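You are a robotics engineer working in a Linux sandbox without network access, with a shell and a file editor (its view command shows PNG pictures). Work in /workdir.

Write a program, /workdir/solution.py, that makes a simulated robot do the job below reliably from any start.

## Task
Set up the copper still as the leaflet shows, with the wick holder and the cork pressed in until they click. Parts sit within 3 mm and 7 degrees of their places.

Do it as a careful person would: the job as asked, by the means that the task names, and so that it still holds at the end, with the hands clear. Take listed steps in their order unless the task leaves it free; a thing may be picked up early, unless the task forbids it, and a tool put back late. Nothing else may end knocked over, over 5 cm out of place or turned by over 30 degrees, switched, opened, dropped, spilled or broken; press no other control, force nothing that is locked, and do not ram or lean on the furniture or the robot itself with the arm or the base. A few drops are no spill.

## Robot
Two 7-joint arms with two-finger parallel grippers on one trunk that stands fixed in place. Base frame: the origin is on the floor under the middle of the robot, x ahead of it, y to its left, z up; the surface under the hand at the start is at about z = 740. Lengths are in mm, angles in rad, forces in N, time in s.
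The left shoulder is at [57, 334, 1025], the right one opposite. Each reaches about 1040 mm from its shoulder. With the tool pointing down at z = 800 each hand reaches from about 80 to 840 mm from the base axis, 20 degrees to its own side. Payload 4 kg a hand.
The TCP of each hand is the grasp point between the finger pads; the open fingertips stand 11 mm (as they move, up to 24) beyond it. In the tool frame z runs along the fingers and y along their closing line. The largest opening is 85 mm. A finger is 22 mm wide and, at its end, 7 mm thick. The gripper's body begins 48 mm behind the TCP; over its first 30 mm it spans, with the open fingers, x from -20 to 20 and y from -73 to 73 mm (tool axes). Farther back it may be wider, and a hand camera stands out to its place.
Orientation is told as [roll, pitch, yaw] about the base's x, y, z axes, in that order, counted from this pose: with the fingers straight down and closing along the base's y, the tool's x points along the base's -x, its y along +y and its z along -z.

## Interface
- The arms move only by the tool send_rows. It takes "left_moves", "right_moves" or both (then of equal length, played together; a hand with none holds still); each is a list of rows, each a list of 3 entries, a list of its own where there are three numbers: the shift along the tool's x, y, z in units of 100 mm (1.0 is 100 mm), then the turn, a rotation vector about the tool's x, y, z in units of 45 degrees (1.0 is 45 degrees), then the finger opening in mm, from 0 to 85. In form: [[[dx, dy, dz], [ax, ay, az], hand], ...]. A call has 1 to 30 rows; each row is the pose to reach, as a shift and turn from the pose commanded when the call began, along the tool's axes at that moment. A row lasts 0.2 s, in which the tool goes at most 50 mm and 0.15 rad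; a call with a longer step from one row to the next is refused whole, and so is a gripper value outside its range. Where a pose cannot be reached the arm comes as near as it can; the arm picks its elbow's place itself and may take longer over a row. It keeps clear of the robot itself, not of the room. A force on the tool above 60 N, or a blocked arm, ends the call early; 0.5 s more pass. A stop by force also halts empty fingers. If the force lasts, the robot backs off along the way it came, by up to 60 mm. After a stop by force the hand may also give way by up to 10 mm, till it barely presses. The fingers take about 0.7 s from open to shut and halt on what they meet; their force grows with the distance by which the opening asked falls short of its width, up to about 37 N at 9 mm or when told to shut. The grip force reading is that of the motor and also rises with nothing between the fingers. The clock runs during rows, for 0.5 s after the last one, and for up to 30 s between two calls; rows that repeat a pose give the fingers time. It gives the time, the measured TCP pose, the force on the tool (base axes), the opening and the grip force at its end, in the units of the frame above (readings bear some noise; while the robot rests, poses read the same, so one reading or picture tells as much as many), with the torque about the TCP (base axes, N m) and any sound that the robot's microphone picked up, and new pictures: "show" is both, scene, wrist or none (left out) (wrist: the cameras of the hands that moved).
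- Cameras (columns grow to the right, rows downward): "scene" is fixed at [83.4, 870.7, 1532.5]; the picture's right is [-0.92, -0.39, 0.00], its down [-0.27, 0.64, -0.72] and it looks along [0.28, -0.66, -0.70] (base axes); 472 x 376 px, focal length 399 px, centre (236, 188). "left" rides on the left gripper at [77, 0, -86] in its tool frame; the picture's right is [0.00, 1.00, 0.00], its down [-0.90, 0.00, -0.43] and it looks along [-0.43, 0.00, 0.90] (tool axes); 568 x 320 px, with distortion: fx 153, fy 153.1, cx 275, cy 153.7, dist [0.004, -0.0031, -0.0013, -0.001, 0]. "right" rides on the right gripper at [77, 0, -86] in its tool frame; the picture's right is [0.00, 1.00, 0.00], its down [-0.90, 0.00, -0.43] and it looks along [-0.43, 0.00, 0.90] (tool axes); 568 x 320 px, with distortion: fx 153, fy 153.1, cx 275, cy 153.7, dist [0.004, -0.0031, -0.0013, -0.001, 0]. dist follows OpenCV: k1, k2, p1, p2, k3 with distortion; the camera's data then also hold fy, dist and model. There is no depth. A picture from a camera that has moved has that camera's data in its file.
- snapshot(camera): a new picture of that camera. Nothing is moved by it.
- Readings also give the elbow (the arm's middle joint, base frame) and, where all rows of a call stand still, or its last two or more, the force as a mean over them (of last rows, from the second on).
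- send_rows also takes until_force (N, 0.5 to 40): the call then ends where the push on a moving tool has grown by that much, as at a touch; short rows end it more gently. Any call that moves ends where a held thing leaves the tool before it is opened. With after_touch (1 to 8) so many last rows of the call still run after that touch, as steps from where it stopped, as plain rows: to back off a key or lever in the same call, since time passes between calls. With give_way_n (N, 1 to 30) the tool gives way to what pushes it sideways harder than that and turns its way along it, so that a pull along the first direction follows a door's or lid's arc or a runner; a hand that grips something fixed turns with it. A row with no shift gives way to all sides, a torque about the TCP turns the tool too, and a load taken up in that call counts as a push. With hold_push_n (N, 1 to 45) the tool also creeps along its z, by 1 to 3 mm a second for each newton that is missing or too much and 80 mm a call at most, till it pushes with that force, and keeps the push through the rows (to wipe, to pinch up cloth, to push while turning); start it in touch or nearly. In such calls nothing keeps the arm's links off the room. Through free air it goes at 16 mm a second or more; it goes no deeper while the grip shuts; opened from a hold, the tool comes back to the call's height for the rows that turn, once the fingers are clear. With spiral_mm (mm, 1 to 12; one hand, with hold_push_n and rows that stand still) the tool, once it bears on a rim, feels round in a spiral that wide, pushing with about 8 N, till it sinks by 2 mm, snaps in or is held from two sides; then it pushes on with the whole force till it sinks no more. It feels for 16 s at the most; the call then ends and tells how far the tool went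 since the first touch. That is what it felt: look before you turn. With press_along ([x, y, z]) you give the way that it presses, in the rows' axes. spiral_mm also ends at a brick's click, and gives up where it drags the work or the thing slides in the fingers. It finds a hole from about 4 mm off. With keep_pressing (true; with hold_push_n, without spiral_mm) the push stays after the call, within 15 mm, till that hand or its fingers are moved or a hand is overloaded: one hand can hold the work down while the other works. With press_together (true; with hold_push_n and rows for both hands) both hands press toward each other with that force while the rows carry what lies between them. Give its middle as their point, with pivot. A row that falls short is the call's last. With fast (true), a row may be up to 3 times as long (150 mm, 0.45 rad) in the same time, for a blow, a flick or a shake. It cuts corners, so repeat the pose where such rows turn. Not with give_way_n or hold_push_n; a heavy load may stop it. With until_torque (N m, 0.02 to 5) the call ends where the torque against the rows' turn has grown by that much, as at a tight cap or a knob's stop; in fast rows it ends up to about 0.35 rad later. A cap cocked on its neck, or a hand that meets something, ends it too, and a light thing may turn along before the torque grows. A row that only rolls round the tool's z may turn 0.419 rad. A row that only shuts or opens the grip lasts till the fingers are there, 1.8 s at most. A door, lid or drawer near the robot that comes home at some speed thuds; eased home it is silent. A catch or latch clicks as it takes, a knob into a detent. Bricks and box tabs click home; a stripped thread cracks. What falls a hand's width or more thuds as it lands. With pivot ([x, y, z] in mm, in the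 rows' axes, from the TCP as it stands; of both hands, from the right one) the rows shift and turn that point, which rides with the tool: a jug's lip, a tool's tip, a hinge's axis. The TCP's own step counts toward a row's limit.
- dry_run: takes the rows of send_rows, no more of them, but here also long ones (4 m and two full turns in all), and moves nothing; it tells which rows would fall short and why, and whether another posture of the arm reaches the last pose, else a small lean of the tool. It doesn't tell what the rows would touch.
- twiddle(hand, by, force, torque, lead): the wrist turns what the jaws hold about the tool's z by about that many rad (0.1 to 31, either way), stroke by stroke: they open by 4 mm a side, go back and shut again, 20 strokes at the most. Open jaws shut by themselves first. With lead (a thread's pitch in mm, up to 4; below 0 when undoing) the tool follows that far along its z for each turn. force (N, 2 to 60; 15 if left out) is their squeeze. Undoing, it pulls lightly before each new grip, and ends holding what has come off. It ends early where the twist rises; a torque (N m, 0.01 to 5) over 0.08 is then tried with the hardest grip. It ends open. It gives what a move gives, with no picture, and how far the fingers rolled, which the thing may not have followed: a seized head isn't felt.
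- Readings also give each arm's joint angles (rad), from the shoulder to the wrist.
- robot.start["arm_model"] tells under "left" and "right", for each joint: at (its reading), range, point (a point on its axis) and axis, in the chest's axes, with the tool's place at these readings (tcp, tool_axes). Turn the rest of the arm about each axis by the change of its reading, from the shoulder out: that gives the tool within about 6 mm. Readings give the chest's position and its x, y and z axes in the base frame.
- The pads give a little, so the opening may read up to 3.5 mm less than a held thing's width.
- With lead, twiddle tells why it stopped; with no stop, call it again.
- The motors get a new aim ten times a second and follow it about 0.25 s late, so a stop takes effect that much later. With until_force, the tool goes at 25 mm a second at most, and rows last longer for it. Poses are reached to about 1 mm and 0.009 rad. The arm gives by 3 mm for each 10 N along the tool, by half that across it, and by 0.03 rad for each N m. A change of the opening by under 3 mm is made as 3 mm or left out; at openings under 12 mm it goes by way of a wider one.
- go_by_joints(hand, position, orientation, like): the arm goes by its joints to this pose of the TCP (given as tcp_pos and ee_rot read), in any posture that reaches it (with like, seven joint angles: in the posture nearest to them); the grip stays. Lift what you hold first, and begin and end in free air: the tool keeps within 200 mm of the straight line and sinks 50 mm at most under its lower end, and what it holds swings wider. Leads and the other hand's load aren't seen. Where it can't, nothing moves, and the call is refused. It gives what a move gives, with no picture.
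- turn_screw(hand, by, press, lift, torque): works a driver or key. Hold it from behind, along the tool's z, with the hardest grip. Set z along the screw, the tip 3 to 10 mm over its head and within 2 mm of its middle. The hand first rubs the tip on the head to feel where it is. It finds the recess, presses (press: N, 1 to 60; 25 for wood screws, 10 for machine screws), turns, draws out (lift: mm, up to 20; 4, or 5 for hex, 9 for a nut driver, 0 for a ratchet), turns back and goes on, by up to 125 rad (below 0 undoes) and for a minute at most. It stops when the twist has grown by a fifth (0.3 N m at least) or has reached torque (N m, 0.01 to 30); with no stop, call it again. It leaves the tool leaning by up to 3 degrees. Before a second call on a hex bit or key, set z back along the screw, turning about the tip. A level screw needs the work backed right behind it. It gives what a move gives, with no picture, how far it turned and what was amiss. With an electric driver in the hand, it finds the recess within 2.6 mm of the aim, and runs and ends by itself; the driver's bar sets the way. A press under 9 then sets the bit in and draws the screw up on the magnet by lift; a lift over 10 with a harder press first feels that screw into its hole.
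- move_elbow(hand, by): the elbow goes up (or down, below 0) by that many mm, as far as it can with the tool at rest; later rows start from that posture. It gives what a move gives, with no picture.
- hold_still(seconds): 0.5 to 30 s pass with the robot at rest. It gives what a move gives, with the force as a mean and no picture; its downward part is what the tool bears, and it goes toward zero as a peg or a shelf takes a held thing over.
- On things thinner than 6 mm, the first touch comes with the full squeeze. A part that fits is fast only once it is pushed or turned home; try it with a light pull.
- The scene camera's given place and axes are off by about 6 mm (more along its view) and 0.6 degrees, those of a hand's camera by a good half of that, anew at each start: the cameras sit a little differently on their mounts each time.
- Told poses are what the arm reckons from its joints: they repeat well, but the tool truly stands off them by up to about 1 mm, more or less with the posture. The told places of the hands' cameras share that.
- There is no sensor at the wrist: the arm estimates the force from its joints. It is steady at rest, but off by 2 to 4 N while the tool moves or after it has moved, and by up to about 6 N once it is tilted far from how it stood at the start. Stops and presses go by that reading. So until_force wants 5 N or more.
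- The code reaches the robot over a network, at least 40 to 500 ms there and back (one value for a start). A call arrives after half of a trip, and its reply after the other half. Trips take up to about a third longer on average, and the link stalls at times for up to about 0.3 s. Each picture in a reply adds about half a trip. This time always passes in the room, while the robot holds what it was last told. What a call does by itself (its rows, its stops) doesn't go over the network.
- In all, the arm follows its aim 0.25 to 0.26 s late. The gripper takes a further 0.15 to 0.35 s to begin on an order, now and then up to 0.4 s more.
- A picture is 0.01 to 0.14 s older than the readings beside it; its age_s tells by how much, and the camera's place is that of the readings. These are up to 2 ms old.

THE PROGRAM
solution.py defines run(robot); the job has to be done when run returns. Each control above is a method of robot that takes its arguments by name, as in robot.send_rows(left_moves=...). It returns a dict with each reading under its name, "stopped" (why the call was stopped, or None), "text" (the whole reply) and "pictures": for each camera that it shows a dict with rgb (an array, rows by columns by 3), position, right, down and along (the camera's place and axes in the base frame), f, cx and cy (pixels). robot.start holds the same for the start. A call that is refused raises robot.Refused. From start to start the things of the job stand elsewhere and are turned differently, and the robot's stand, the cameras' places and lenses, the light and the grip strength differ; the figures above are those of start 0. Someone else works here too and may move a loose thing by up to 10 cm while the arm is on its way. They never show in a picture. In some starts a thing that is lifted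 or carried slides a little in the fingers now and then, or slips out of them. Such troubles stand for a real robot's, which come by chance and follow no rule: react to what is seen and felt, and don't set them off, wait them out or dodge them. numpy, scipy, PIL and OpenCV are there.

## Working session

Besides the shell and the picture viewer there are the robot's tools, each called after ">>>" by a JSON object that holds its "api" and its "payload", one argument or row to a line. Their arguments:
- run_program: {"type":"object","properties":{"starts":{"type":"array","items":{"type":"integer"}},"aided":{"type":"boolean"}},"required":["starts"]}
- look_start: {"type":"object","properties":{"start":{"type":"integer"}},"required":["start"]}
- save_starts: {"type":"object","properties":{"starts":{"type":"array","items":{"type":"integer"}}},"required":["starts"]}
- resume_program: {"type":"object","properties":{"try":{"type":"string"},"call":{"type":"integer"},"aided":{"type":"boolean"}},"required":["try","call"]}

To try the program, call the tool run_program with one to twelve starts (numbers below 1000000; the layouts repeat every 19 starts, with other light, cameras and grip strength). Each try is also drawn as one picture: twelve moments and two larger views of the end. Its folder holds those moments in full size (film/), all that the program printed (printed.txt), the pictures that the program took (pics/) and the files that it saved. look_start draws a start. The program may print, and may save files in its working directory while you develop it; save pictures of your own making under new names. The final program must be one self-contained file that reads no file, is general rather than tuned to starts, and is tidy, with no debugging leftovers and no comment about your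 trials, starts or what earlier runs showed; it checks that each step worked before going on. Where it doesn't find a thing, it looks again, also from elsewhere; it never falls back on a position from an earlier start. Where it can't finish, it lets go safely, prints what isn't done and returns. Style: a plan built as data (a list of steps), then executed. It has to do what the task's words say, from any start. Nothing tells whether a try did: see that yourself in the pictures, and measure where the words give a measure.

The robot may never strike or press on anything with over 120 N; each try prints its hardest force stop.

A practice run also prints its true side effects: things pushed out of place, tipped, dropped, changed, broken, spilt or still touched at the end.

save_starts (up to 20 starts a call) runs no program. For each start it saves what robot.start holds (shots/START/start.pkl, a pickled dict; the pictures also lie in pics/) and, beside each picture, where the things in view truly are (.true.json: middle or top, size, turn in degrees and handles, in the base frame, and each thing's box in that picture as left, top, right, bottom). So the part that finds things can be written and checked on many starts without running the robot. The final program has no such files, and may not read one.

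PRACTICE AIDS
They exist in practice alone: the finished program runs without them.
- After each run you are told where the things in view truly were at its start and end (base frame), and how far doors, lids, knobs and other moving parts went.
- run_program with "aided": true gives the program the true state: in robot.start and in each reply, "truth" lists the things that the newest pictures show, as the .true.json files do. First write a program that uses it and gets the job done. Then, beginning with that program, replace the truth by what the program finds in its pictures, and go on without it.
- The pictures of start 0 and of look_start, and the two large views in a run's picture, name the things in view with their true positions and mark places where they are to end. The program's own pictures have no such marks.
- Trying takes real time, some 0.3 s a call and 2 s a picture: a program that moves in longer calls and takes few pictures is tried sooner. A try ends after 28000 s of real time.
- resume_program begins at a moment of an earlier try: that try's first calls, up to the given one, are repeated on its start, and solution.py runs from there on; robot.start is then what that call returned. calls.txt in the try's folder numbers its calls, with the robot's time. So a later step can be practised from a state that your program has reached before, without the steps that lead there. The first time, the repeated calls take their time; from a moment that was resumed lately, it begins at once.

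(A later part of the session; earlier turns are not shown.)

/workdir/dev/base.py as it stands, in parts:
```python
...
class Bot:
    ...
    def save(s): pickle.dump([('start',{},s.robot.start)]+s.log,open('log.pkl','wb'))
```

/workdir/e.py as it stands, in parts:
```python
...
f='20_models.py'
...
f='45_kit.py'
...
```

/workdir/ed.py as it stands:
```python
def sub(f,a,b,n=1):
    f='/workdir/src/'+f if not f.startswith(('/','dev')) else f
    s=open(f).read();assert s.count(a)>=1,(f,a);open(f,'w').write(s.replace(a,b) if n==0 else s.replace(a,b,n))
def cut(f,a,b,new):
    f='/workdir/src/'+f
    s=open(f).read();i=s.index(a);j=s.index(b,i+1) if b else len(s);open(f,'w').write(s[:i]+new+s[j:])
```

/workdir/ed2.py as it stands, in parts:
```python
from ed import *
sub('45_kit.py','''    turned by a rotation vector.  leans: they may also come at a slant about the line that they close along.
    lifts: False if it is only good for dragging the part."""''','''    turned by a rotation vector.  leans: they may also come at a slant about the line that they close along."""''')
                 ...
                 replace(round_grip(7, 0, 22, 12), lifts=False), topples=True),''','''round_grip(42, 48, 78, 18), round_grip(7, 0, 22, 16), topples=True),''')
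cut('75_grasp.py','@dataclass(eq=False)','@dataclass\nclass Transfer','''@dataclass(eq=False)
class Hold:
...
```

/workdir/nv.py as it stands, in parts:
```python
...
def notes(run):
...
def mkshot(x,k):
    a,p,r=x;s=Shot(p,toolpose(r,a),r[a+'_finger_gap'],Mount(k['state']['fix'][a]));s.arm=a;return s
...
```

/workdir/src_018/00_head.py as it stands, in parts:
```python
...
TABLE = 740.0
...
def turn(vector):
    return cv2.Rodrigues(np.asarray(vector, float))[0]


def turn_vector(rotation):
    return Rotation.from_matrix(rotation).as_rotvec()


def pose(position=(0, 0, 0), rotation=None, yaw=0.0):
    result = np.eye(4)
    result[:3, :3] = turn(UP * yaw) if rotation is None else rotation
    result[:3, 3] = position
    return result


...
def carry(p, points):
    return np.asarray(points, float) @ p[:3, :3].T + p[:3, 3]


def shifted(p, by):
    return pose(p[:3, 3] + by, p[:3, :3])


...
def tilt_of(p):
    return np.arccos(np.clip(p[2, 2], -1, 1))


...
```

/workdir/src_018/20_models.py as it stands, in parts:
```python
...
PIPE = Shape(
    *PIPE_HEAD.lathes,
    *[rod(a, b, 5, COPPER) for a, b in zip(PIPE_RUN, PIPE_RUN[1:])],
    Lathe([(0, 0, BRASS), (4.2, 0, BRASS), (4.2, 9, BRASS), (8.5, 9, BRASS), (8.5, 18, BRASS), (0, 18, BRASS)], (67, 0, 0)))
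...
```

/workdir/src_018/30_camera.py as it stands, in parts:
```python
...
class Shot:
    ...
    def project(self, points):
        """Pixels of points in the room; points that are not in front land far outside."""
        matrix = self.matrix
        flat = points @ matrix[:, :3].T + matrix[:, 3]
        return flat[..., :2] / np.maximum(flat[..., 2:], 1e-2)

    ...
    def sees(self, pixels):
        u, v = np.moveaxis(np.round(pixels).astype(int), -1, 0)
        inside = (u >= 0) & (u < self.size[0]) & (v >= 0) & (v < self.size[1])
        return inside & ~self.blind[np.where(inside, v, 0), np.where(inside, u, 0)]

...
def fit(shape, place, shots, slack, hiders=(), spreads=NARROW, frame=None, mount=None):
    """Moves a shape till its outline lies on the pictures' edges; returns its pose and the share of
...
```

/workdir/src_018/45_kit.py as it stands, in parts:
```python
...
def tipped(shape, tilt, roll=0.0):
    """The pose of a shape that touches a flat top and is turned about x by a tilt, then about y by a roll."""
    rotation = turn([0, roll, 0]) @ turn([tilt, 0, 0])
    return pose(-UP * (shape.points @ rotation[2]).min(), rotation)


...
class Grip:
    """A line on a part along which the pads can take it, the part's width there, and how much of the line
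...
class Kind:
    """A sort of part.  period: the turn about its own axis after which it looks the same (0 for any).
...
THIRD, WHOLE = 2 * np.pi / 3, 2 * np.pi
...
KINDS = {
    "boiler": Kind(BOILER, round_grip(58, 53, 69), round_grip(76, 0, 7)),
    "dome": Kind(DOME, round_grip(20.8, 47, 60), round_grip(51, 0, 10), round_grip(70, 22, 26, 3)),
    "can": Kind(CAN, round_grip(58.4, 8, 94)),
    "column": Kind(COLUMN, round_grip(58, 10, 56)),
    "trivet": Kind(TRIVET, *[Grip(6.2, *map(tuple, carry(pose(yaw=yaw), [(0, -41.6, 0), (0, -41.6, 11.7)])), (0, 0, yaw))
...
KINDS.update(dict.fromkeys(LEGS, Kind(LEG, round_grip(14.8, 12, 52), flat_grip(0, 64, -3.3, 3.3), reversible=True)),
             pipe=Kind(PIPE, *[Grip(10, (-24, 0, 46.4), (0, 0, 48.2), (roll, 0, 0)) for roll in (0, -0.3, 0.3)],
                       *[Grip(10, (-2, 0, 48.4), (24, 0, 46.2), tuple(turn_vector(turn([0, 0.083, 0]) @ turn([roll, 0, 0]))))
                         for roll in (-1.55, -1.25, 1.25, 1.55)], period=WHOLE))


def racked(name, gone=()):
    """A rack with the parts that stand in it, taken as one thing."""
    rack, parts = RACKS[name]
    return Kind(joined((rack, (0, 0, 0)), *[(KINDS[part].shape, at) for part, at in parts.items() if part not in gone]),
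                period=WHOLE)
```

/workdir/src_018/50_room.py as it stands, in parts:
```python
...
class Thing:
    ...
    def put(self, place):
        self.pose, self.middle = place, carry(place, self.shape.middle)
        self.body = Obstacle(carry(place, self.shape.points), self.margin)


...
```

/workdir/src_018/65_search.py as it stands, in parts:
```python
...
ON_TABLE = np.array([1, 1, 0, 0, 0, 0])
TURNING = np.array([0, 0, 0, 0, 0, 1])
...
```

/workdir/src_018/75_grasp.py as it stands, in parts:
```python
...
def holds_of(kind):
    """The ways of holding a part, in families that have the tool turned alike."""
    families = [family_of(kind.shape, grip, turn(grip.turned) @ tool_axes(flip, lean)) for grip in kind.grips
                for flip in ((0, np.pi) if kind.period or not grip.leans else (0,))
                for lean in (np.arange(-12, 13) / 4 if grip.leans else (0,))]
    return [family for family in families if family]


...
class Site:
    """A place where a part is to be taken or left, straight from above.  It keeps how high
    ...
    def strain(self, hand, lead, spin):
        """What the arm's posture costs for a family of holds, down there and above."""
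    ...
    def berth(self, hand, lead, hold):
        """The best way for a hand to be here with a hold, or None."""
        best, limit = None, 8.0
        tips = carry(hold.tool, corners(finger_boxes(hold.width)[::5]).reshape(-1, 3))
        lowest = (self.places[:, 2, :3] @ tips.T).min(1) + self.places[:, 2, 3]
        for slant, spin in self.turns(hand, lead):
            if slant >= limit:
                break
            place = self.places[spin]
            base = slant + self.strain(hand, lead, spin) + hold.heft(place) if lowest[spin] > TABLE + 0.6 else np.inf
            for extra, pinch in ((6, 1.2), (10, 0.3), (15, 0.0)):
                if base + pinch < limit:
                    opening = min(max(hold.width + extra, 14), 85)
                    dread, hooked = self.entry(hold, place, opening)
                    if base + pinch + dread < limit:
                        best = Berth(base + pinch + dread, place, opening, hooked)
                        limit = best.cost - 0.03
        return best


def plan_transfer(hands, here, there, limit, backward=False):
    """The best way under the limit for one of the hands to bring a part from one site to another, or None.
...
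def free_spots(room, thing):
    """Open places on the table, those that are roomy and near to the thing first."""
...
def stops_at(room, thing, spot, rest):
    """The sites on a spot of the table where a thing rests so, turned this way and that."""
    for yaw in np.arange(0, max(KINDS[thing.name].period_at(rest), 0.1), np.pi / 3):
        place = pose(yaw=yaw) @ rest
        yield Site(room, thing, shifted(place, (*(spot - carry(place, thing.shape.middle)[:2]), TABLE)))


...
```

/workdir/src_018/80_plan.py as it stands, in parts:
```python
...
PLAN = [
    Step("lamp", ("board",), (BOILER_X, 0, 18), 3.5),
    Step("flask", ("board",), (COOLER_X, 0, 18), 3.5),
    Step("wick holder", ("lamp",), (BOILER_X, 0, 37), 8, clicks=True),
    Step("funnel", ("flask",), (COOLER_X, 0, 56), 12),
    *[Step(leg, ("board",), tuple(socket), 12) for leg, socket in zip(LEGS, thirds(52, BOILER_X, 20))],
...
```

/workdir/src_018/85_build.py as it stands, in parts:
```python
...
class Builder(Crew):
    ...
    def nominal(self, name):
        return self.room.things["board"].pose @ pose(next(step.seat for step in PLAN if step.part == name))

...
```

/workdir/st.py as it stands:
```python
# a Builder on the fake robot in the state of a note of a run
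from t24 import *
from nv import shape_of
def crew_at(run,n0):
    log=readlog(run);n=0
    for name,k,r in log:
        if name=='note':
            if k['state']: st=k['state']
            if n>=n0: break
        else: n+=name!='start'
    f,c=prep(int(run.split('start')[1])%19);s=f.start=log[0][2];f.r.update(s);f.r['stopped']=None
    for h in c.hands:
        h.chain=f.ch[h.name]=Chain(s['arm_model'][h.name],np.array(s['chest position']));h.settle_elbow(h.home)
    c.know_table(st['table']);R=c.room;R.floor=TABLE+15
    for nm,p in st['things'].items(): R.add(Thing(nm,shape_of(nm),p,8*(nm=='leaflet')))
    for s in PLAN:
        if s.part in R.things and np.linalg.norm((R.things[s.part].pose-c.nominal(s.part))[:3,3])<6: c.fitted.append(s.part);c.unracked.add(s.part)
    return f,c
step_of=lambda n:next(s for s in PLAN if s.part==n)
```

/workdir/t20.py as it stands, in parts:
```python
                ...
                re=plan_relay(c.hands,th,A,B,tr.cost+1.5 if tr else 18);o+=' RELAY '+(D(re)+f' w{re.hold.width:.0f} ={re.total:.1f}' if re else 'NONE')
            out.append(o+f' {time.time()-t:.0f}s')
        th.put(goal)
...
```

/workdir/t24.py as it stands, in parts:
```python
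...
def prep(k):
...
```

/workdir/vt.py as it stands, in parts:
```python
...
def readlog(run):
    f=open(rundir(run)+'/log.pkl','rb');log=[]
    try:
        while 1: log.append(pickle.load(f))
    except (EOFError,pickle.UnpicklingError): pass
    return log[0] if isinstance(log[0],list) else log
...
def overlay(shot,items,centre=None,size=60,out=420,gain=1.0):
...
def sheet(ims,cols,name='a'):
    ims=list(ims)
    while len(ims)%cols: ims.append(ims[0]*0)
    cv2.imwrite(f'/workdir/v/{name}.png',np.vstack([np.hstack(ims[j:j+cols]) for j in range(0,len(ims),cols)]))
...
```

```bash
cd /workdir && awk '$1>=940 && $1<=1000' runs/018_start304/notes.txt | cut -c1-220; echo; awk '$1>=540 && $1<=640' runs/018_start301/notes.txt | cut -c1-220; echo; awk '$1>=150 && $1<=330' runs/018_start303/notes.txt | cut -c1-200 | grep -v "bear\|sight board"
```

```text
940 sight board 0.84 [-0.1  0.1  0.1] -0.0
940 inspect 0.74 moved [ 0.9 -0.7  0.8] off [ 2.7 -0.6  0.8] tilt 0.4
940 STEP pipe
942 sight board 0.86 [ 0.4 -0.6 -0.1] -0.1
942 sight dome 0.7 [-1.1  1.6  0.0] 0.0
942 parent dome [1.5 1.1]
944 sight board 0.9 [-0.3  0.1  0.2] -0.0
944 sight coil 0.76 [-0.2  1.4  0.0] 0.0
944 parent coil [-0.6  1.7]
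949 sight pipe 0.67 [-0.0 -0.0  0.0] -0.0
949 plan  right [0.9 0.2 0.1] tilts [14.0 14.0] w 10 25 25
951 hover 0.62 [ 0.2 -0.5  0.0]
953 grip [-0.0  0.5  0.3] [0.0 0.5 0.1] gap 0.4 [1.4 0.7 2.0]
953 gripped
955 hold  gap 0.4
957 TROUBLE injected drop pipe from 303
959 TROUBLE the pipe slipped out of the fingers
967 seek pipe 0.53 [ 475.0 -178.9  750.1] 90.0
974 leaning 0.58 0.53
974 examine pipe 0.58 [ 473.8 -177.1  750.1] moved [-1.2  1.8  0.0] tilt [90.0 90.0  0.0]
981 leaning 0.58 0.53
981 examine pipe 0.58 [ 474.8 -178.1  750.1] moved [ 1.0 -1.1  0.0] tilt [90.0 90.0  0.0]
981 TROUBLE there is no way to take the pipe
987 leaning 0.56 0.52
987 examine pipe 0.56 [ 475.4 -178.5  750.1] moved [ 0.5 -0.4  0.0] tilt [90.0 90.0  0.0]
987 TROUBLE there is no way to take the pipe
996 leaning 0.57 0.53
996 examine pipe 0.57 [ 474.6 -177.7  750.1] moved [-0.7  0.8  0.0] tilt [90.0 90.0  0.0]
996 TROUBLE there is no way to take the pipe

540 hold  gap -0.1
540 aside -0.4
542 insert err [0.4 0.1] left -0.1 [ 0.3 -0.5  0.4] [-1.0 40.0  3.0] True
548 sight board 0.85 [ 0.5 -0.3 -0.7] 0.0
548 inspect 0.7 moved [-0.2  0.3 -1.8] off [ 0.0 -1.4 -1.8] tilt 0.9
548 STEP coil
557 leaning 0.58 0.53
557 examine coil 0.58 [ 741.8 -264.8  760.5] moved [-1.5  1.4  0.0] tilt [90.0 90.0  0.0]
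561 sight coil 0.64 [ 0.3 -0.2  0.0] 0.4
561 plan relay90 right [0.9 1.3 1.3] tilts [4.0 4.0] w 7 22 22
563 hover 0.58 [ 0.1 -0.2 -0.0]
565 grip [ 0.2 -0.2  0.4] [ 0.2 -0.1  0.0] gap 0.2 [ 1.3 -0.4  1.5]
565 gripped
567 hold  gap 0.2
569 slip 0.07 [-14.0   0.0  -0.1] 0.0
569 hold slid gap 0.2
571 slip 1.12 [5.2 0.0 1.5] -33.0
571 hold slid gap 0.2
571 TROUBLE the coil has swung in the fingers
572 TROUBLE put back swung
574 hold  gap 0.2
574 aside 0.3
576 insert err [ 0.7 -0.1] left -4.7 [0.8 0.1 0.6] [-16.0  10.0 -14.0] False
584 leaning 0.36 0.5
584 examine coil 0.5 [ 515.0 -349.7  765.0] moved [-53.0   2.5 -16.5] tilt [123.0 101.0  22.0]
589 sight board 0.89 [ 1.2 -0.7 -0.3] -0.0
589 sight can 0.62 [ 0.1 -0.5  0.0] 0.0
589 parent can [-0.8 -0.4]
593 sight coil 0.56 [-12.9  -0.4   0.0] -9.7
593 plan  left [0.9 1.4 1.1] tilts [44.0 57.0] w 17.8 32.8 32.8
596 hover 0.38 [-0.8 -1.3 -0.8]
598 grip [-0.4 -0.2  0.1] [-0.4  0.0  0.2] gap 0.2 [-0.6  0.8  0.7]
598 gripped
600 slip 0.51 [9.8 0.0 1.9] 0.0
600 hold slid gap 0.2
603 hold  gap 0.2
603 aside -0.2
605 insert err [-0.0  0.2] left 13.7 [-1.5  0.2 -0.4] [ 16.0  29.0 -17.0] True
606 push [0.3 0.5 6.2] [-0.5 -0.4 -0.7] 3 []
607 wiggle [ 0.4  1.5 -3.7] [-1.6 -0.5  6.2] 5 []
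613 sight board 0.92 [ 0.1 -0.2 -0.6] 0.1
613 inspect 0.73 moved [ 0.5 -0.6 -0.4] off [ 0.3 -2.5 -0.4] tilt 1.4
613 STEP column
615 sight board 0.86 [-1.5  1.5 -0.8] -0.0
615 sight boiler 0.73 [ 0.2 -0.3  0.0] 0.0
615 parent boiler [ 0.4 -2.0]
619 sight column 0.71 [1.1 0.2 0.0] 0.0
619 plan  left [0.8 0.0 0.0] tilts [0.0 0.0] w 58 73 73
621 hover 0.82 [ 0.3 -0.7  0.0]
623 grip [ 0.1 -0.2  0.6] [ 0.4 -0.4  0.0] gap 0.0 [ 1.3  0.7 -2.3]
623 gripped
625 hold  gap 0.0
627 hold  gap 0.0
627 aside -0.1
629 insert err [0.2 0.8] left 0.0 [ 2.5 -1.2  1.6] [24.0 72.0  2.0] True
635 sight board 0.88 [-0.3  0.2 -0.8] 0.0
635 inspect 0.67 moved [ 0.8  0.2 -0.2] off [ 1.0 -1.8 -0.2] tilt 0.4
635 STEP lid
640 sight board 0.91 [0.1 0.4 0.1] 1.2
640 sight coil 0.77 [0.2 2.1 0.0] 0.0
640 parent coil [0.0 1.1]

150 grip [-0.2  0.8  0.3] [0.3 0.7 0.1] gap -0.6 [-0.9  1.5  1.8]
150 gripped
152 hold  gap -0.6
154 TROUBLE injected drop wick holder from 60
156 TROUBLE the wick holder slipped out of the fingers
168 seek wick holder 0.65 [285.7 186.3 749.0] 90.0
175 examine wick holder 0.7 [285.0 185.4 749.0] moved [-0.6 -0.9  0.0] tilt [90.0 90.0  0.0]
184 examine wick holder 0.7 [285.2 185.2 749.0] moved [ 0.2 -0.2  0.0] tilt [90.0 90.0  1.0]
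191 sight wick holder 0.55 [ 0.4 -0.3  0.0] -3.1
191 plan relay90 right [1.6 0.1 0.0] tilts [4.0 4.0] w 18 33 33
193 hover 0.54 [ 0.3 -0.2  0.0]
195 grip [-0.0  0.5  0.5] [-0.1  0.4  0.6] gap 0.0 [-1.9  1.8  2.7]
195 gripped
197 hold  gap 0.0
199 hold  gap 0.0
199 aside 0.2
201 insert err [0.1 0.1] left 0.2 [-1.5 -0.2  2.1] [  0.0 -14.0  -5.0] True
216 examine wick holder 0.7 [310.8 238.3 749.0] moved [-1.4  0.8  0.1] tilt [90.0 90.0  1.0]
223 sight wick holder 0.52 [ 0.1 -1.9  0.0] 1.4
223 plan relay0 right [2.4 1.8 1.2] tilts [33.0 57.0] w 18 33 33
225 hover 0.64 [ 0.7  0.1 -0.4]
227 grip [-0.2  0.1  0.1] [-0.4  0.1 -0.1] gap -0.4 [-0.6 -0.4  2.9]
227 gripped
229 hold  gap -0.4
232 hold  gap -0.4
232 aside 0.4
234 insert err [-0.1 -0.5] left 2.2 [-2.3  0.4  2.9] [ 21.0  31.0 -13.0] True
240 sight lamp 0.68 [-0.0  0.1  0.0] 0.0
240 parent lamp [0.6 0.7]
244 sight wick holder 0.73 [-0.2 -1.2  0.0] 0.0
244 plan  right [2.1 0.0 0.3] tilts [0.0 0.0] w 18 33 33
246 hover 0.64 [ 0.3 -0.2  0.0]
248 grip [-0.4  0.5  0.5] [-0.3  0.4  0.3] gap 0.0 [0.2 1.3 0.6]
248 gripped
250 hold  gap 0.0
252 hold  gap 0.0
252 aside 0.7
254 insert err [0.0 0.1] left 6.8 [-1.3  1.3  2.6] [-14.0  12.0  -2.0] True
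255 push [0.0 0.2 6.4] [-3.0  0.1  7.9] 3 []
256 wiggle [0.2 0.3 5.1] [-2.5  0.1  7.1] 6 []
257 spiral [2.0 3.1 4.0] [-1.0  0.6  8.0] 17 ['the right tool went since the first touch: [1.9, 3.1, -1.1]']
270 eased [ 0.0 -0.4 -6.8] [-0.2 -0.6  5.9]
276 inspect 0.43 moved [ 1.3 -0.0  1.2] off [1.9 0.7 1.2] tilt 0.2
276 inspect 0.44 moved [ 1.3 -1.7 -0.3] off [ 2.0 -0.8 -0.3] tilt 0.8
278 inspect 0.35 moved [ 1.5 -0.4  1.3] off [2.1 0.4 1.3] tilt 0.4
278 inspect 0.33 moved [ 0.7 -2.2 -1.9] off [ 1.4 -1.3 -1.9] tilt 0.6
281 inspect 0.33 moved [ 1.4 -0.8  0.9] off [ 2.0 -0.1  0.9] tilt 0.2
281 inspect 0.37 moved [ 1.5 -1.6 -0.2] off [ 2.2 -0.7 -0.2] tilt 0.7
281 TROUBLE the wick holder does not sit in its place
293 seek wick holder 0.64 [575.7 107.6 749.0] 90.0
299 leaning 0.67 0.62
299 examine wick holder 0.67 [572.0 106.4 749.0] moved [-3.6 -1.2  0.0] tilt [90.0 90.0  0.0]
306 leaning 0.63 0.59
306 examine wick holder 0.63 [572.4 106.0 749.0] moved [ 0.3 -0.4  0.0] tilt [90.0 90.0  5.0]
313 sight wick holder 0.54 [ 0.9 -0.9  0.0] -3.6
313 plan relay90 right [2.1 1.6 0.0] tilts [12.0  4.0] w 18 28 33
315 hover 0.55 [ 0.5 -1.3 -0.2]
317 grip [ 0.1 -0.2  0.2] [ 0.1 -0.1  0.1] gap 0.0 [-0.5  0.7  0.5]
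317 gripped
319 hold  gap 0.0
321 hold  gap 0.0
321 aside 0.6
323 insert err [0.1 0.1] left -0.0 [-2.7  2.6  3.2] [-18.0 -15.0   9.0] True
```

```bash
cd /workdir && export OMP_NUM_THREADS=1 && python3 nv.py 018_start300 'examine' 0 745 750 && cp v/a.png v/p1.png && python3 nv.py 018_start300 'examine' 0 1020 1045 && cp v/a.png v/p2.png && python3 nv.py 018_start300 'examine' 0 800 810 && cp v/a.png v/p3.png; python3 - <<'EOF'
from PIL import Image
ims=[Image.open(f'/workdir/v/p{i}.png') for i in (1,3,2)]
print([i.size for i in ims])
W=Image.new('RGB',(1800,600))
W.paste(ims[0],(0,0));W.paste(ims[1],(900,0));W.paste(ims[2],(0,300));W.save('/workdir/v/a.png')
EOF
```

```text
3
6
3
[(900, 300), (900, 300), (1800, 300)]
```

View /workdir/v/a.png

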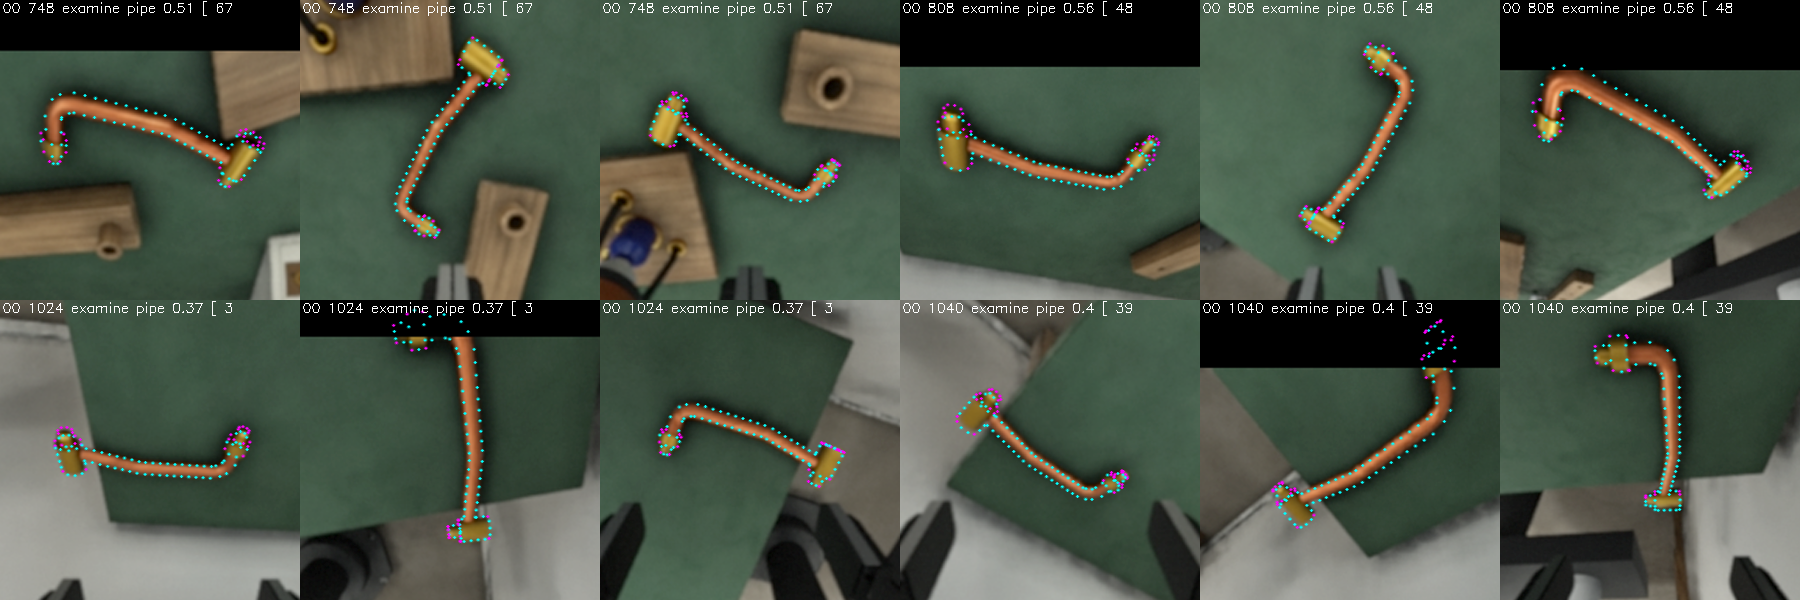

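```bash
cd /workdir && export OMP_NUM_THREADS=1 && cat > t80.py <<'EOF'
from vt import *
from scipy.spatial import ConvexHull
from scipy.optimize import minimize
for nm in('pipe','tripod','trivet'):
    sh=KINDS[nm].shape;print(nm,'centre',sh.centre,[np.degrees([np.arctan2(r[2,1],r[2,2]),np.arcsin(r[2,0])]).round(1) for r in KINDS[nm].rests])
    H=ConvexHull(sh.points);out=[]
    for eq,s in zip(H.equations,H.simplices):
        n=eq[:3];h=-(eq[3]+n@sh.centre);p=sh.centre+n*h
        if (H.equations[:,:3]@p+H.equations[:,3]).max()<0.02:
            out.append((round(np.degrees(np.arctan2(-n[1],-n[2]))),round(np.degrees(np.arcsin(-n[0])),1),round(h,2)))
    print(sorted(set(out)))
    for r in KINDS[nm].rests:
        t=np.arctan2(r[2,1],r[2,2]);f=lambda x:carry(tipped(sh,*x),sh.centre)[2]
        m=minimize(f,[t,0],method='Nelder-Mead',options=dict(initial_simplex=[[t,0],[t+.1,0],[t,.1]]));print('  ',np.degrees(t).round(),round(f([t,0]),2),'->',np.degrees(m.x),round(m.fun,2))
# measured: 6-dof fits
from nv import *
for run,ns in(('018_start300',(748,755,782,808,815,840,849,874,907)),('018_start304',(974,981,987,996))):
    N,log=notes(run)
    for n,k,pics in N:
        if n in ns and k['what']=='examine':
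            S=[mkshot(x,k) for x in pics];P=k['show'][0][1];s0=fit(PIPE,P,S,3*ON_TABLE+.05*TURNING)[1]
            Q,s=fit(PIPE,P,S,(4,4,6,.2,.2,.1),(),(4,3,2.5,2,1.5,1,1))
            print(n,round(s0,2),round(s,2),np.degrees([np.arctan2(Q[2,1],Q[2,2]),np.arcsin(Q[2,0])]),carry(Q,[(-67,0,45),(-7,0,48.8),(57.5,0,43.4),(67,0,13)])[:,2]-TABLE,k['state']['table'].round() if n==748 else '')
EOF
python3 t80.py
```

```text
pipe centre [-6.71  0.   38.37] [array([0., 0.]), array([90.,  0.]), array([180.,   0.]), array([-90.,   0.])]
[(-179, np.float64(-4.9), np.float64(15.29)), (-90, np.float64(-0.7), np.float64(9.34)), (-9, np.float64(9.1), np.float64(26.66)), (-8, np.float64(9.1), np.float64(26.68)), (-2, np.float64(9.2), np.float64(26.7)), (0, np.float64(9.2), np.float64(26.69)), (2, np.float64(9.2), np.float64(26.7)), (8, np.float64(9.1), np.float64(26.68)), (9, np.float64(9.1), np.float64(26.66)), (90, np.float64(-0.7), np.float64(9.34)), (179, np.float64(-4.9), np.float64(15.29)), (180, np.float64(-4.9), np.float64(15.29))]
   0.0 38.37 -> [ 2.49 -9.24] 26.7
   90.0 10.1 -> [90.    0.74] 9.34
   180.0 19.63 -> [180.     4.89] 15.29
   -90.0 10.1 -> [-90.01   0.74] 9.34
tripod centre [ 0.03 -0.01 63.52] [array([0., 0.]), array([86.,  0.]), array([180.,   0.]), array([-100.,    0.])]
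[(-180, np.float64(-0.0), np.float64(28.48)), (-82, np.float64(-59.8), np.float64(26.92)), (-82, np.float64(59.8), np.float64(26.97)), (0, np.float64(0.0), np.float64(63.52)), (86, np.float64(0.0), np.float64(26.97)), (180, np.float64(-0.0), np.float64(28.48))]
   0.0 63.52 -> [0. 0.] 63.52
   86.0 27.17 -> [86.19 -0.  ] 26.97
   180.0 28.48 -> [180.   0.] 28.48
   -100.0 33.78 -> [-82.23  59.77] 26.92
trivet centre [-0.02  0.13  6.34] [array([0., 0.]), array([90.,  0.])]
[(-180, np.float64(-0.0), np.float64(5.36)), (-180, np.float64(0.0), np.float64(5.38)), (-90, np.float64(-72.6), np.float64(44.66)), (-90, np.float64(-68.9), np.float64(44.65)), (-90, np.float64(-65.1), np.float64(44.64)), (-90, np.float64(-61.3), np.float64(44.63)), (-90, np.float64(-57.4), np.float64(44.62)), (-90, np.float64(-53.6), np.float64(44.61)), (-90, np.float64(-49.8), np.float64(44.61)), (-90, np.float64(-47.3), np.float64(44.62)), (-90, np.float64(47.3), np.float64(44.59)), (-90, np.float64(49.8), np.float64(44.57)), (-90, np.float64(53.6), np.float64(44.58)), (-90, np.float64(57.4), np.float64(44.58)), (-90, np.float64(61.3), np.float64(44.59)), (-90, np.float64(65.1), np.float64(44.6)), (-90, np.float64(68.9), np.float64(44.61)), (-90, np.float64(72.6), np.float64(44.62)), (0, np.float64(0.0), np.float64(6.34)), (90, np.float64(-12.7), np.float64(44.83)), (90, np.float64(-11.5), np.float64(44.81)), (90, np.float64(-7.7), np.float64(44.81)), (90, np.float64(-3.8), np.float64(44.81)), (90, np.float64(0.0), np.float64(44.81)), (90, np.float64(3.8), np.float64(44.81)), (90, np.float64(7.7), np.float64(44.81)), (90, np.float64(11.5), np.float64(44.8)), (90, np.float64(12.7), np.float64(44.82)), (180, np.float64(0.0), np.float64(5.38))]
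   0.0 6.34 -> [0. 0.] 6.34
   90.0 44.81 -> [90.  0.] 44.81
748 0.46 0.48 [89.31 -0.45] [9.22 8.79 8.22 7.78] [[ 344.  568.]
 [ 354. -633.]
 [1053. -628.]
 [1044.  573.]]
755 0.41 0.46 [90.38 -0.55] [8.82 8.21 7.63 7.73] 
782 0.49 0.49 [90.01 -0.59] [9.43 8.8  8.14 8.04] 
808 0.46 0.49 [89.95 -0.65] [9.52 8.84 8.1  7.97] 
815 0.47 0.49 [91.05 -0.71] [9.44 8.62 7.92 8.36] 
840 0.46 0.54 [100.05  -3.85] [11.31  6.62  3.24  7.89] 
849 0.49 0.49 [97.6  -2.94] [11.52  7.93  5.34  8.86] 
874 0.42 0.47 [97.89 -2.97] [11.6   7.97  5.36  9.04] 
907 0.42 0.45 [98.6  -3.14] [11.48  7.63  4.9   8.92] 
974 0.53 0.54 [-88.14  -0.42] [8.68 8.37 7.72 6.67] 
981 0.52 0.53 [-89.84  -0.77] [9.66 8.87 7.99 7.78] 
987 0.5 0.52 [-91.55  -1.39] [9.23 7.66 6.24 6.83] 
996 0.53 0.53 [-87.7    0.26] [ 9.75 10.17 10.24  9.07] 
```

```bash
cd /workdir && export OMP_NUM_THREADS=1 OPENBLAS_NUM_THREADS=1 && python3 - <<'EOF'
from ed import *
sub('45_kit.py','''                       *[Grip(10, (-2, 0, 48.4), (24, 0, 46.2), tuple(turn_vector(turn([0, 0.083, 0]) @ turn([roll, 0, 0]))))
                         for roll in (-1.55, -1.25, 1.25, 1.55)], period=WHOLE))''','''                       *[Grip(10, (-6, 0, 48.7), (24, 0, 46.2), tuple(turn_vector(turn([0, 0.083, 0]) @ turn([roll, 0, 0]))))
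                         for roll in (-np.pi / 2, np.pi / 2)], period=WHOLE))''')
sub('75_grasp.py','best, limit = None, 8.0','best, limit = None, 8.0 if len(self.places) > 1 else 14.0')
EOF
cat > t81.py <<'EOF'
from st import *
def show(c,th,st):
    here=Site(c.room,th,th.pose);there=Site(c.room,th,c.nominal('pipe'),st.depth+28);t=time.time()
    w=plan_transfer(c.hands,here,there,30)
    return (f'{w.hand.name} {w.hold.cost:.1f}+{w.start.cost:.1f}+{w.end.cost:.1f} '+'/'.join('%.0f'%np.degrees(np.pi-tilt_of(b.place@w.hold.tool)) for b in(w.start,w.end))+f' contact {w.hold.contact:.0f} pivot {w.hold.pivot.round()}' if w else 'NONE')+f' {time.time()-t:.0f}s'
st=step_of('pipe')
for run,n in(('018_start300',755),('018_start304',981)):
    f,c=crew_at(run,n);print(run,show(c,c.room.things['pipe'],st))
rng=np.random.default_rng(0)
for k in range(0,19,2):
    f,c=prep(k);R=c.room
    for s in PLAN[:PLAN.index(st)]: R.things[s.part].put(c.nominal(s.part));c.fitted.append(s.part)
    th=R.things['pipe'];sp=free_spots(R,th)[0]
    for rest in KINDS['pipe'].rests[1::2]:
        P=pose(yaw=rng.uniform(0,WHOLE))@rest;th.put(shifted(P,np.r_[sp-carry(P,th.shape.centre)[:2],TABLE]))
        print(k,R.things['board'].pose[:2,3].round(),round(np.degrees(np.arctan2(rest[2,1],rest[2,2]))),show(c,th,st),flush=True)
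EOF
timeout 570 python3 t81.py
```

```text
018_start300 NONE 1s
018_start304 NONE 0s
0 [531. 116.] 90 left 1.0+1.3+7.8 22/88 contact 21 pivot [ 4.  0. 48.] 1s
0 [531. 116.] -90 NONE 0s
2 [534.  40.] 90 NONE 0s
2 [534.  40.] -90 NONE 0s
4 [530.  54.] 90 NONE 0s
4 [530.  54.] -90 left 1.0+0.4+8.0 8/89 contact 20 pivot [ 6.  0. 48.] 1s
6 [524.  35.] 90 NONE 0s
6 [524.  35.] -90 right 1.0+1.7+7.9 22/88 contact 21 pivot [ 4.  0. 48.] 0s
8 [639.  78.] 90 NONE 0s
8 [639.  78.] -90 NONE 0s
10 [650. -81.] 90 NONE 0s
10 [650. -81.] -90 NONE 0s
12 [520.  25.] 90 NONE 0s
12 [520.  25.] -90 NONE 0s
14 [590. -29.] 90 left 1.1+1.7+7.9 29/88 contact 18 pivot [ 8.  0. 48.] 0s
14 [590. -29.] -90 NONE 0s
16 [580.  89.] 90 NONE 0s
16 [580.  89.] -90 NONE 0s
18 [518. -52.] 90 NONE 0s
18 [518. -52.] -90 right 1.0+1.1+7.8 22/88 contact 21 pivot [ 4.  0. 48.] 0s
```

```bash
cd /workdir && export OMP_NUM_THREADS=1 OPENBLAS_NUM_THREADS=1 && python3 - <<'EOF'
from ed import *
cut('45_kit.py','             pipe=Kind(','def racked','''             pipe=Kind(PIPE, *[Grip(10, (-24, 0, 46.4), (0, 0, 48.2), (roll, 0, 0)) for roll in (0, -0.3, 0.3)],
                       Grip(20.4, (-67, 0, 47), (-67, 0, 58), (0, 0, np.pi / 2)),
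                       Grip(10, (-2, 0, 48.4), (24, 0, 46.2), (np.pi / 2, 0, 0), False), period=WHOLE))


''')
sub('75_grasp.py','best, limit = None, 8.0 if len(self.places) > 1 else 14.0','best, limit = None, 8.0')
EOF
sed -i 's/^    return (f.{w.hand.name}/    if not w: w=plan_relay(c.hands,th,here,there,22);print("RELAY",w and round(w.total,1),end=" ")\n&/' t81.py; timeout 570 python3 t81.py
```

```text
RELAY None 018_start300 NONE 3s
RELAY None 018_start304 NONE 6s
RELAY 12.4 0 [531. 116.] 90 left 2.6+0.7+0.7 4/4 contact 7 pivot [-67.   0.  55.] 2s
RELAY None 0 [531. 116.] -90 NONE 4s
RELAY None 2 [534.  40.] 90 NONE 4s
RELAY None 2 [534.  40.] -90 NONE 5s
RELAY 10.3 4 [530.  54.] 90 right 2.6+0.9+1.2 10/10 contact 7 pivot [-67.   0.  54.] 1s
4 [530.  54.] -90 left 2.6+0.7+1.7 4/86 contact 7 pivot [-67.   0.  55.] 0s
RELAY None 6 [524.  35.] 90 NONE 4s
RELAY None 6 [524.  35.] -90 NONE 4s
RELAY None 8 [639.  78.] 90 NONE 5s
8 [639.  78.] -90 right 3.2+1.1+1.2 18/72 contact 6 pivot [-67.   0.  55.] 0s
RELAY None 10 [650. -81.] 90 NONE 4s
RELAY 9.5 10 [650. -81.] -90 right 2.5+1.5+0.3 10/10 contact 7 pivot [-67.   0.  54.] 2s
RELAY None 12 [520.  25.] 90 NONE 4s
RELAY None 12 [520.  25.] -90 NONE 3s
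RELAY None 14 [590. -29.] 90 NONE 5s
RELAY None 14 [590. -29.] -90 NONE 3s
RELAY None 16 [580.  89.] 90 NONE 3s
RELAY None 16 [580.  89.] -90 NONE 4s
RELAY None 18 [518. -52.] 90 NONE 4s
RELAY None 18 [518. -52.] -90 NONE 6s
```

```bash
cd /workdir && export OMP_NUM_THREADS=1 OPENBLAS_NUM_THREADS=1 && cat > t82.py <<'EOF'
from st import *
st=step_of('pipe');f,c=prep(2);R=c.room
for s in PLAN[:PLAN.index(st)]: R.things[s.part].put(c.nominal(s.part));c.fitted.append(s.part)
th=R.things['pipe'];sp=free_spots(R,th)[0];there=Site(R,th,c.nominal('pipe'),38);print(sp)
stops=[s for r in KINDS['pipe'].rests[1::2] for s in stops_at(R,th,sp,r)]
for fam in holds_of(KINDS['pipe']):
    if fam[0].width<20: continue
    cl=[h for h in fam if h.clean];lead=fam[0]
    if not cl: continue
    def best(site):
        b=[(bb.cost+h.cost) for hand in c.hands for h in cl for bb in [site.berth(hand,lead,h)] if bb];return '%.1f'%min(b) if b else '-'
    print(lead.tool[:3,2].round(2),lead.tool[:3,0].round(1),len(cl),'contact %.1f'%max(h.contact for h in cl),'seat',best(there),[round(there.strain(h,lead,0),1) for h in c.hands],'table',*[best(s) for s in stops])
EOF
timeout 570 python3 t82.py
```

```text
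[ 414. -335.]
[-0.   -0.91  0.42] [0.  0.4 0.9] 17 contact 7.2 seat - [inf, inf] table 3.7 4.2 - 3.7 4.7 3.7 - - - - - -
[-0.   -0.98  0.18] [0.  0.2 1. ] 23 contact 7.3 seat - [inf, inf] table 3.3 - - 3.4 4.0 3.2 - - - - - -
[-0.   -1.   -0.07] [-0.  -0.1  1. ] 25 contact 7.5 seat - [inf, inf] table - 3.8 3.2 3.8 3.9 3.2 - - - - - -
[-0.   -0.95 -0.32] [-0.  -0.3  0.9] 24 contact 7.3 seat - [inf, inf] table 5.0 4.5 4.0 4.4 4.7 4.3 - - - - - -
[-0.   -0.84 -0.54] [-0.  -0.5  0.8] 12 contact 6.6 seat - [inf, inf] table - - - - - - - - - - - -
[-0.   -0.68 -0.73] [-0.  -0.7  0.7] 4 contact 8.1 seat - [inf, inf] table - - - - - - - - - - - -
[-0.   -0.48 -0.88] [-0.  -0.9  0.5] 14 contact 7.3 seat - [inf, inf] table - - - - - - - - - - - -
[-0.   -0.25 -0.97] [-0.  -1.   0.2] 24 contact 6.6 seat - [inf, inf] table - - - - - - - - - - - -
[ 0.  0. -1.] [-0. -1.  0.] 26 contact 7.9 seat 2.4 [np.float64(0.5), inf] table - - - - - - - - - - - -
[ 0.    0.25 -0.97] [-0.  -1.  -0.2] 24 contact 6.6 seat 2.3 [np.float64(0.2), 0.0] table - - - - - - - - - - - -
[ 0.    0.48 -0.88] [-0.  -0.9 -0.5] 14 contact 7.3 seat 2.7 [0.0, 0.0] table - - - - - - - - - - - -
[ 0.    0.68 -0.73] [-0.  -0.7 -0.7] 4 contact 8.1 seat 3.1 [np.float64(0.3), 0.0] table - - - - - - - - - - - -
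[ 0.    0.84 -0.54] [-0.  -0.5 -0.8] 12 contact 6.6 seat 3.5 [inf, 0.0] table - - - - - - - - - - - -
[ 0.    0.95 -0.32] [-0.  -0.3 -0.9] 24 contact 7.3 seat - [inf, inf] table - - - - - - 4.3 4.1 - 4.4 4.7 4.6
[ 0.    1.   -0.07] [-0.  -0.1 -1. ] 26 contact 7.0 seat - [inf, inf] table - - - - - - 3.3 - 4.5 3.6 3.4 3.9
[0.   0.98 0.18] [ 0.   0.2 -1. ] 23 contact 7.2 seat - [inf, inf] table - - - - - - - 3.2 3.7 3.5 3.2 3.8
[0.   0.91 0.42] [ 0.   0.4 -0.9] 10 contact 6.1 seat - [inf, inf] table - - - - - - 4.3 3.5 3.6 3.6 3.8 3.8
[0.   0.91 0.42] [-0.  -0.4  0.9] 17 contact 7.2 seat - [inf, inf] table - - - - - - 4.4 - 4.6 3.7 3.7 4.2
[0.   0.98 0.18] [-0.  -0.2  1. ] 23 contact 7.3 seat - [inf, inf] table - - - - - - - - 3.9 3.4 3.2 3.6
[ 0.    1.   -0.07] [0.  0.1 1. ] 25 contact 7.5 seat - [inf, inf] table - - - - - - 4.0 - 4.3 3.8 3.2 3.6
[ 0.    0.95 -0.32] [0.  0.3 0.9] 24 contact 7.3 seat - [inf, inf] table - - - - - - 4.5 4.2 - 4.4 4.0 4.5
[ 0.    0.84 -0.54] [0.  0.5 0.8] 12 contact 6.6 seat 3.5 [inf, 0.0] table - - - - - - - - - - - -
[ 0.    0.68 -0.73] [0.  0.7 0.7] 4 contact 8.1 seat 3.0 [np.float64(0.3), 0.0] table - - - - - - - - - - - -
[ 0.    0.48 -0.88] [0.  0.9 0.5] 14 contact 7.3 seat 2.6 [0.0, 0.0] table - - - - - - - - - - - -
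[ 0.    0.25 -0.97] [0.  1.  0.2] 24 contact 6.6 seat 2.1 [0.0, 0.0] table - - - - - - - - - - - -
[ 0.  0. -1.] [0. 1. 0.] 26 contact 7.9 seat 1.8 [np.float64(0.0), inf] table - - - - - - - - - - - -
[-0.   -0.25 -0.97] [ 0.   1.  -0.2] 24 contact 6.6 seat - [inf, inf] table - - - - - - - - - - - -
[-0.   -0.48 -0.88] [ 0.   0.9 -0.5] 14 contact 7.3 seat - [inf, inf] table - - - - - - - - - - - -
[-0.   -0.68 -0.73] [ 0.   0.7 -0.7] 4 contact 8.1 seat - [inf, inf] table - - - - - - - - - - - -
[-0.   -0.84 -0.54] [ 0.   0.5 -0.8] 12 contact 6.6 seat - [inf, inf] table - - - - - - - - - - - -
[-0.   -0.95 -0.32] [ 0.   0.3 -0.9] 24 contact 7.3 seat - [inf, inf] table 5.0 - 4.6 4.3 4.4 4.4 - - - - - -
[-0.   -1.   -0.07] [ 0.   0.1 -1. ] 26 contact 7.0 seat - [inf, inf] table - - 3.3 3.6 3.8 3.2 - - - - - -
[-0.   -0.98  0.18] [-0.  -0.2 -1. ] 23 contact 7.2 seat - [inf, inf] table 3.7 - - 3.5 3.7 3.0 - - - - - -
[-0.   -0.91  0.42] [-0.  -0.4 -0.9] 10 contact 6.1 seat - [inf, inf] table 3.8 4.0 - 3.6 3.6 3.5 - - - - - -
```

```bash
cd /workdir && export OMP_NUM_THREADS=1 && grep "examine\|leaning" runs/018_start302/notes.txt | tail -8; python3 nv.py 018_start302 'examine trivet' 0 300 312 && cp v/a.png v/p1.png; cat > t83.py <<'EOF'
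from nv import *
# raw crops round a point: run, from, to, x y z
a=sys.argv;log=readlog(a[1]);n=0;ims=[];P=np.array([float(x) for x in a[4:7]]);st=None
for name,k,r in log:
    if name=='note': st=k['state'] or st;continue
    n+=name!='start'
    if name=='snapshot' and int(a[2])<=n<=int(a[3]):
        arm=k['camera'];s=mkshot((arm,r['pictures'][arm],r),{'state':st})
        if s.sees(s.project(P)): ims.append(overlay(s,[],P,110*153/np.linalg.norm(s.eye-P)*2,300))
sheet(ims[:6],6)
EOF
python3 t83.py 018_start307 335 350 548 146 772; cp v/a.png v/p2.png; python3 t83.py 018_start306 235 340 533 -196 756; cp v/a.png v/p3.png; python3 - <<'EOF'
from PIL import Image
ims=[Image.open(f'/workdir/v/p{i}.png') for i in (1,2,3)]
W=Image.new('RGB',(1800,600))
W.paste(ims[0],(0,0));W.paste(ims[2],(900,0));W.paste(ims[1],(0,300));W.save('/workdir/v/a.png')
EOF
```

```text
303 leaning 0.36 0.32
303 examine trivet 0.36 [562.2 100.3 745.9] moved [-3.0  0.7  0.0] tilt [0.0 0.0 0.0]
354 leaning 0.34 0.31
354 examine trivet 0.34 [563.5  99.9 745.9] moved [-1.9  1.5  0.0] tilt [0.0 0.0 0.0]
406 leaning 0.33 0.31
406 examine trivet 0.33 [565.1  99.3 745.9] moved [ 3.7 -1.6  0.0] tilt [0.0 0.0 0.0]
509 leaning 0.33 0.32
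509 examine trivet 0.33 [565.0  99.4 745.9] moved [ 5.9 -0.8  0.0] tilt [0.0 0.0 0.0]
3
```

View /workdir/v/a.png

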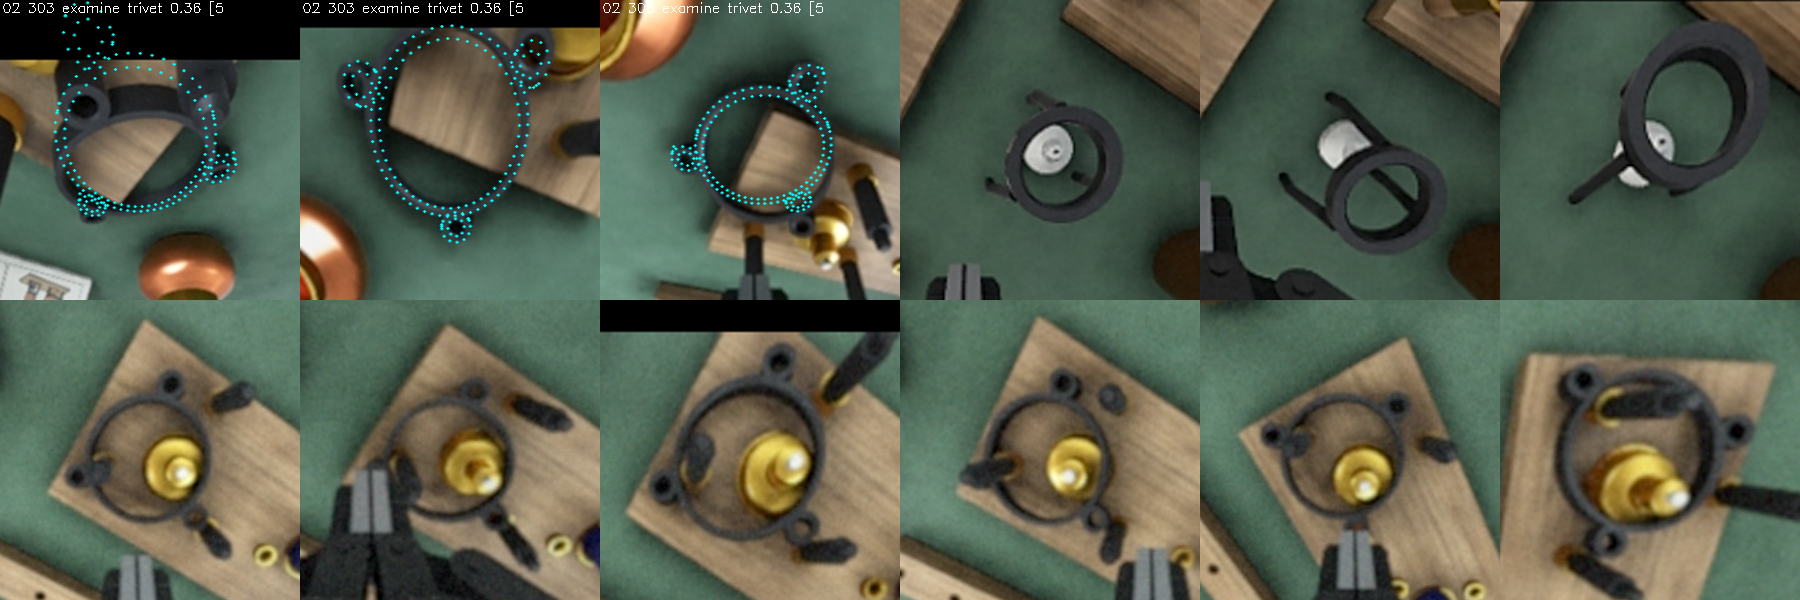

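```bash
cd /workdir && export OMP_NUM_THREADS=1 && python3 nv.py 018_start303 'wick|hover|hold|inspect' 0 214 282 raw; grep "^25[4-9]\|^26\|^27" runs/018_start303/notes.txt | cut -c1-150 | head -24
```

```text
29
26 calibrate [np.float64(0.75), np.float64(0.44)] [517.6 -52.3] [ 2.2 -1.2  0.2] [ 0.1 -0.0 -0.1]
254 insert err [0.0 0.1] left 6.8 [-1.3  1.3  2.6] [-14.0  12.0  -2.0] True
255 push [0.0 0.2 6.4] [-3.0  0.1  7.9] 3 []
256 wiggle [0.2 0.3 5.1] [-2.5  0.1  7.1] 6 []
257 spiral [2.0 3.1 4.0] [-1.0  0.6  8.0] 17 ['the right tool went since the first touch: [1.9, 3.1, -1.1]']
258 bear 2.0 [-0.1 -0.1  0.0] [ 0.1  0.4 10.4] 
259 bear 4.0 [-0.3 -0.2  0.0] [ 1.1  2.0 12.7] 
260 bear 6.0 [-0.4 -0.2  0.0] [ 0.4  1.5 15.8] 
261 bear 8.0 [-0.5 -0.3  0.0] [ 0.5  1.9 18.5] 
262 bear 10.0 [-0.4 -0.2 -0.1] [-0.4  1.2 21.6] 
263 bear 12.0 [-0.2  0.0 -0.4] [ 0.5  1.1 23.5] 
264 bear 14.0 [-0.4 -0.4 -4.3] [ 1.8  0.9 20.2] 
265 bear 16.0 [-0.2 -0.5 -6.5] [-0.2 -0.2 21.7] 
266 bear 18.0 [-0.4 -0.5 -6.9] [ 1.4 -0.1 22.6] 
267 bear 20.0 [-0.3 -0.6 -6.9] [-0.3 -0.3 26.2] 
268 bear 22.0 [-0.4 -0.6 -7.0] [ 0.7 -0.7 28.8] 
269 bear 24.0 [-0.4 -0.6 -7.0] [-0.3 -1.4 32.1] 
270 eased [ 0.0 -0.4 -6.8] [-0.2 -0.6  5.9]
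276 sight board 0.71 [-0.1  0.4  0.4] -0.0
276 inspect 0.43 moved [ 1.3 -0.0  1.2] off [1.9 0.7 1.2] tilt 0.2
276 inspect 0.44 moved [ 1.3 -1.7 -0.3] off [ 2.0 -0.8 -0.3] tilt 0.8
278 inspect 0.35 moved [ 1.5 -0.4  1.3] off [2.1 0.4 1.3] tilt 0.4
278 inspect 0.33 moved [ 0.7 -2.2 -1.9] off [ 1.4 -1.3 -1.9] tilt 0.6
```

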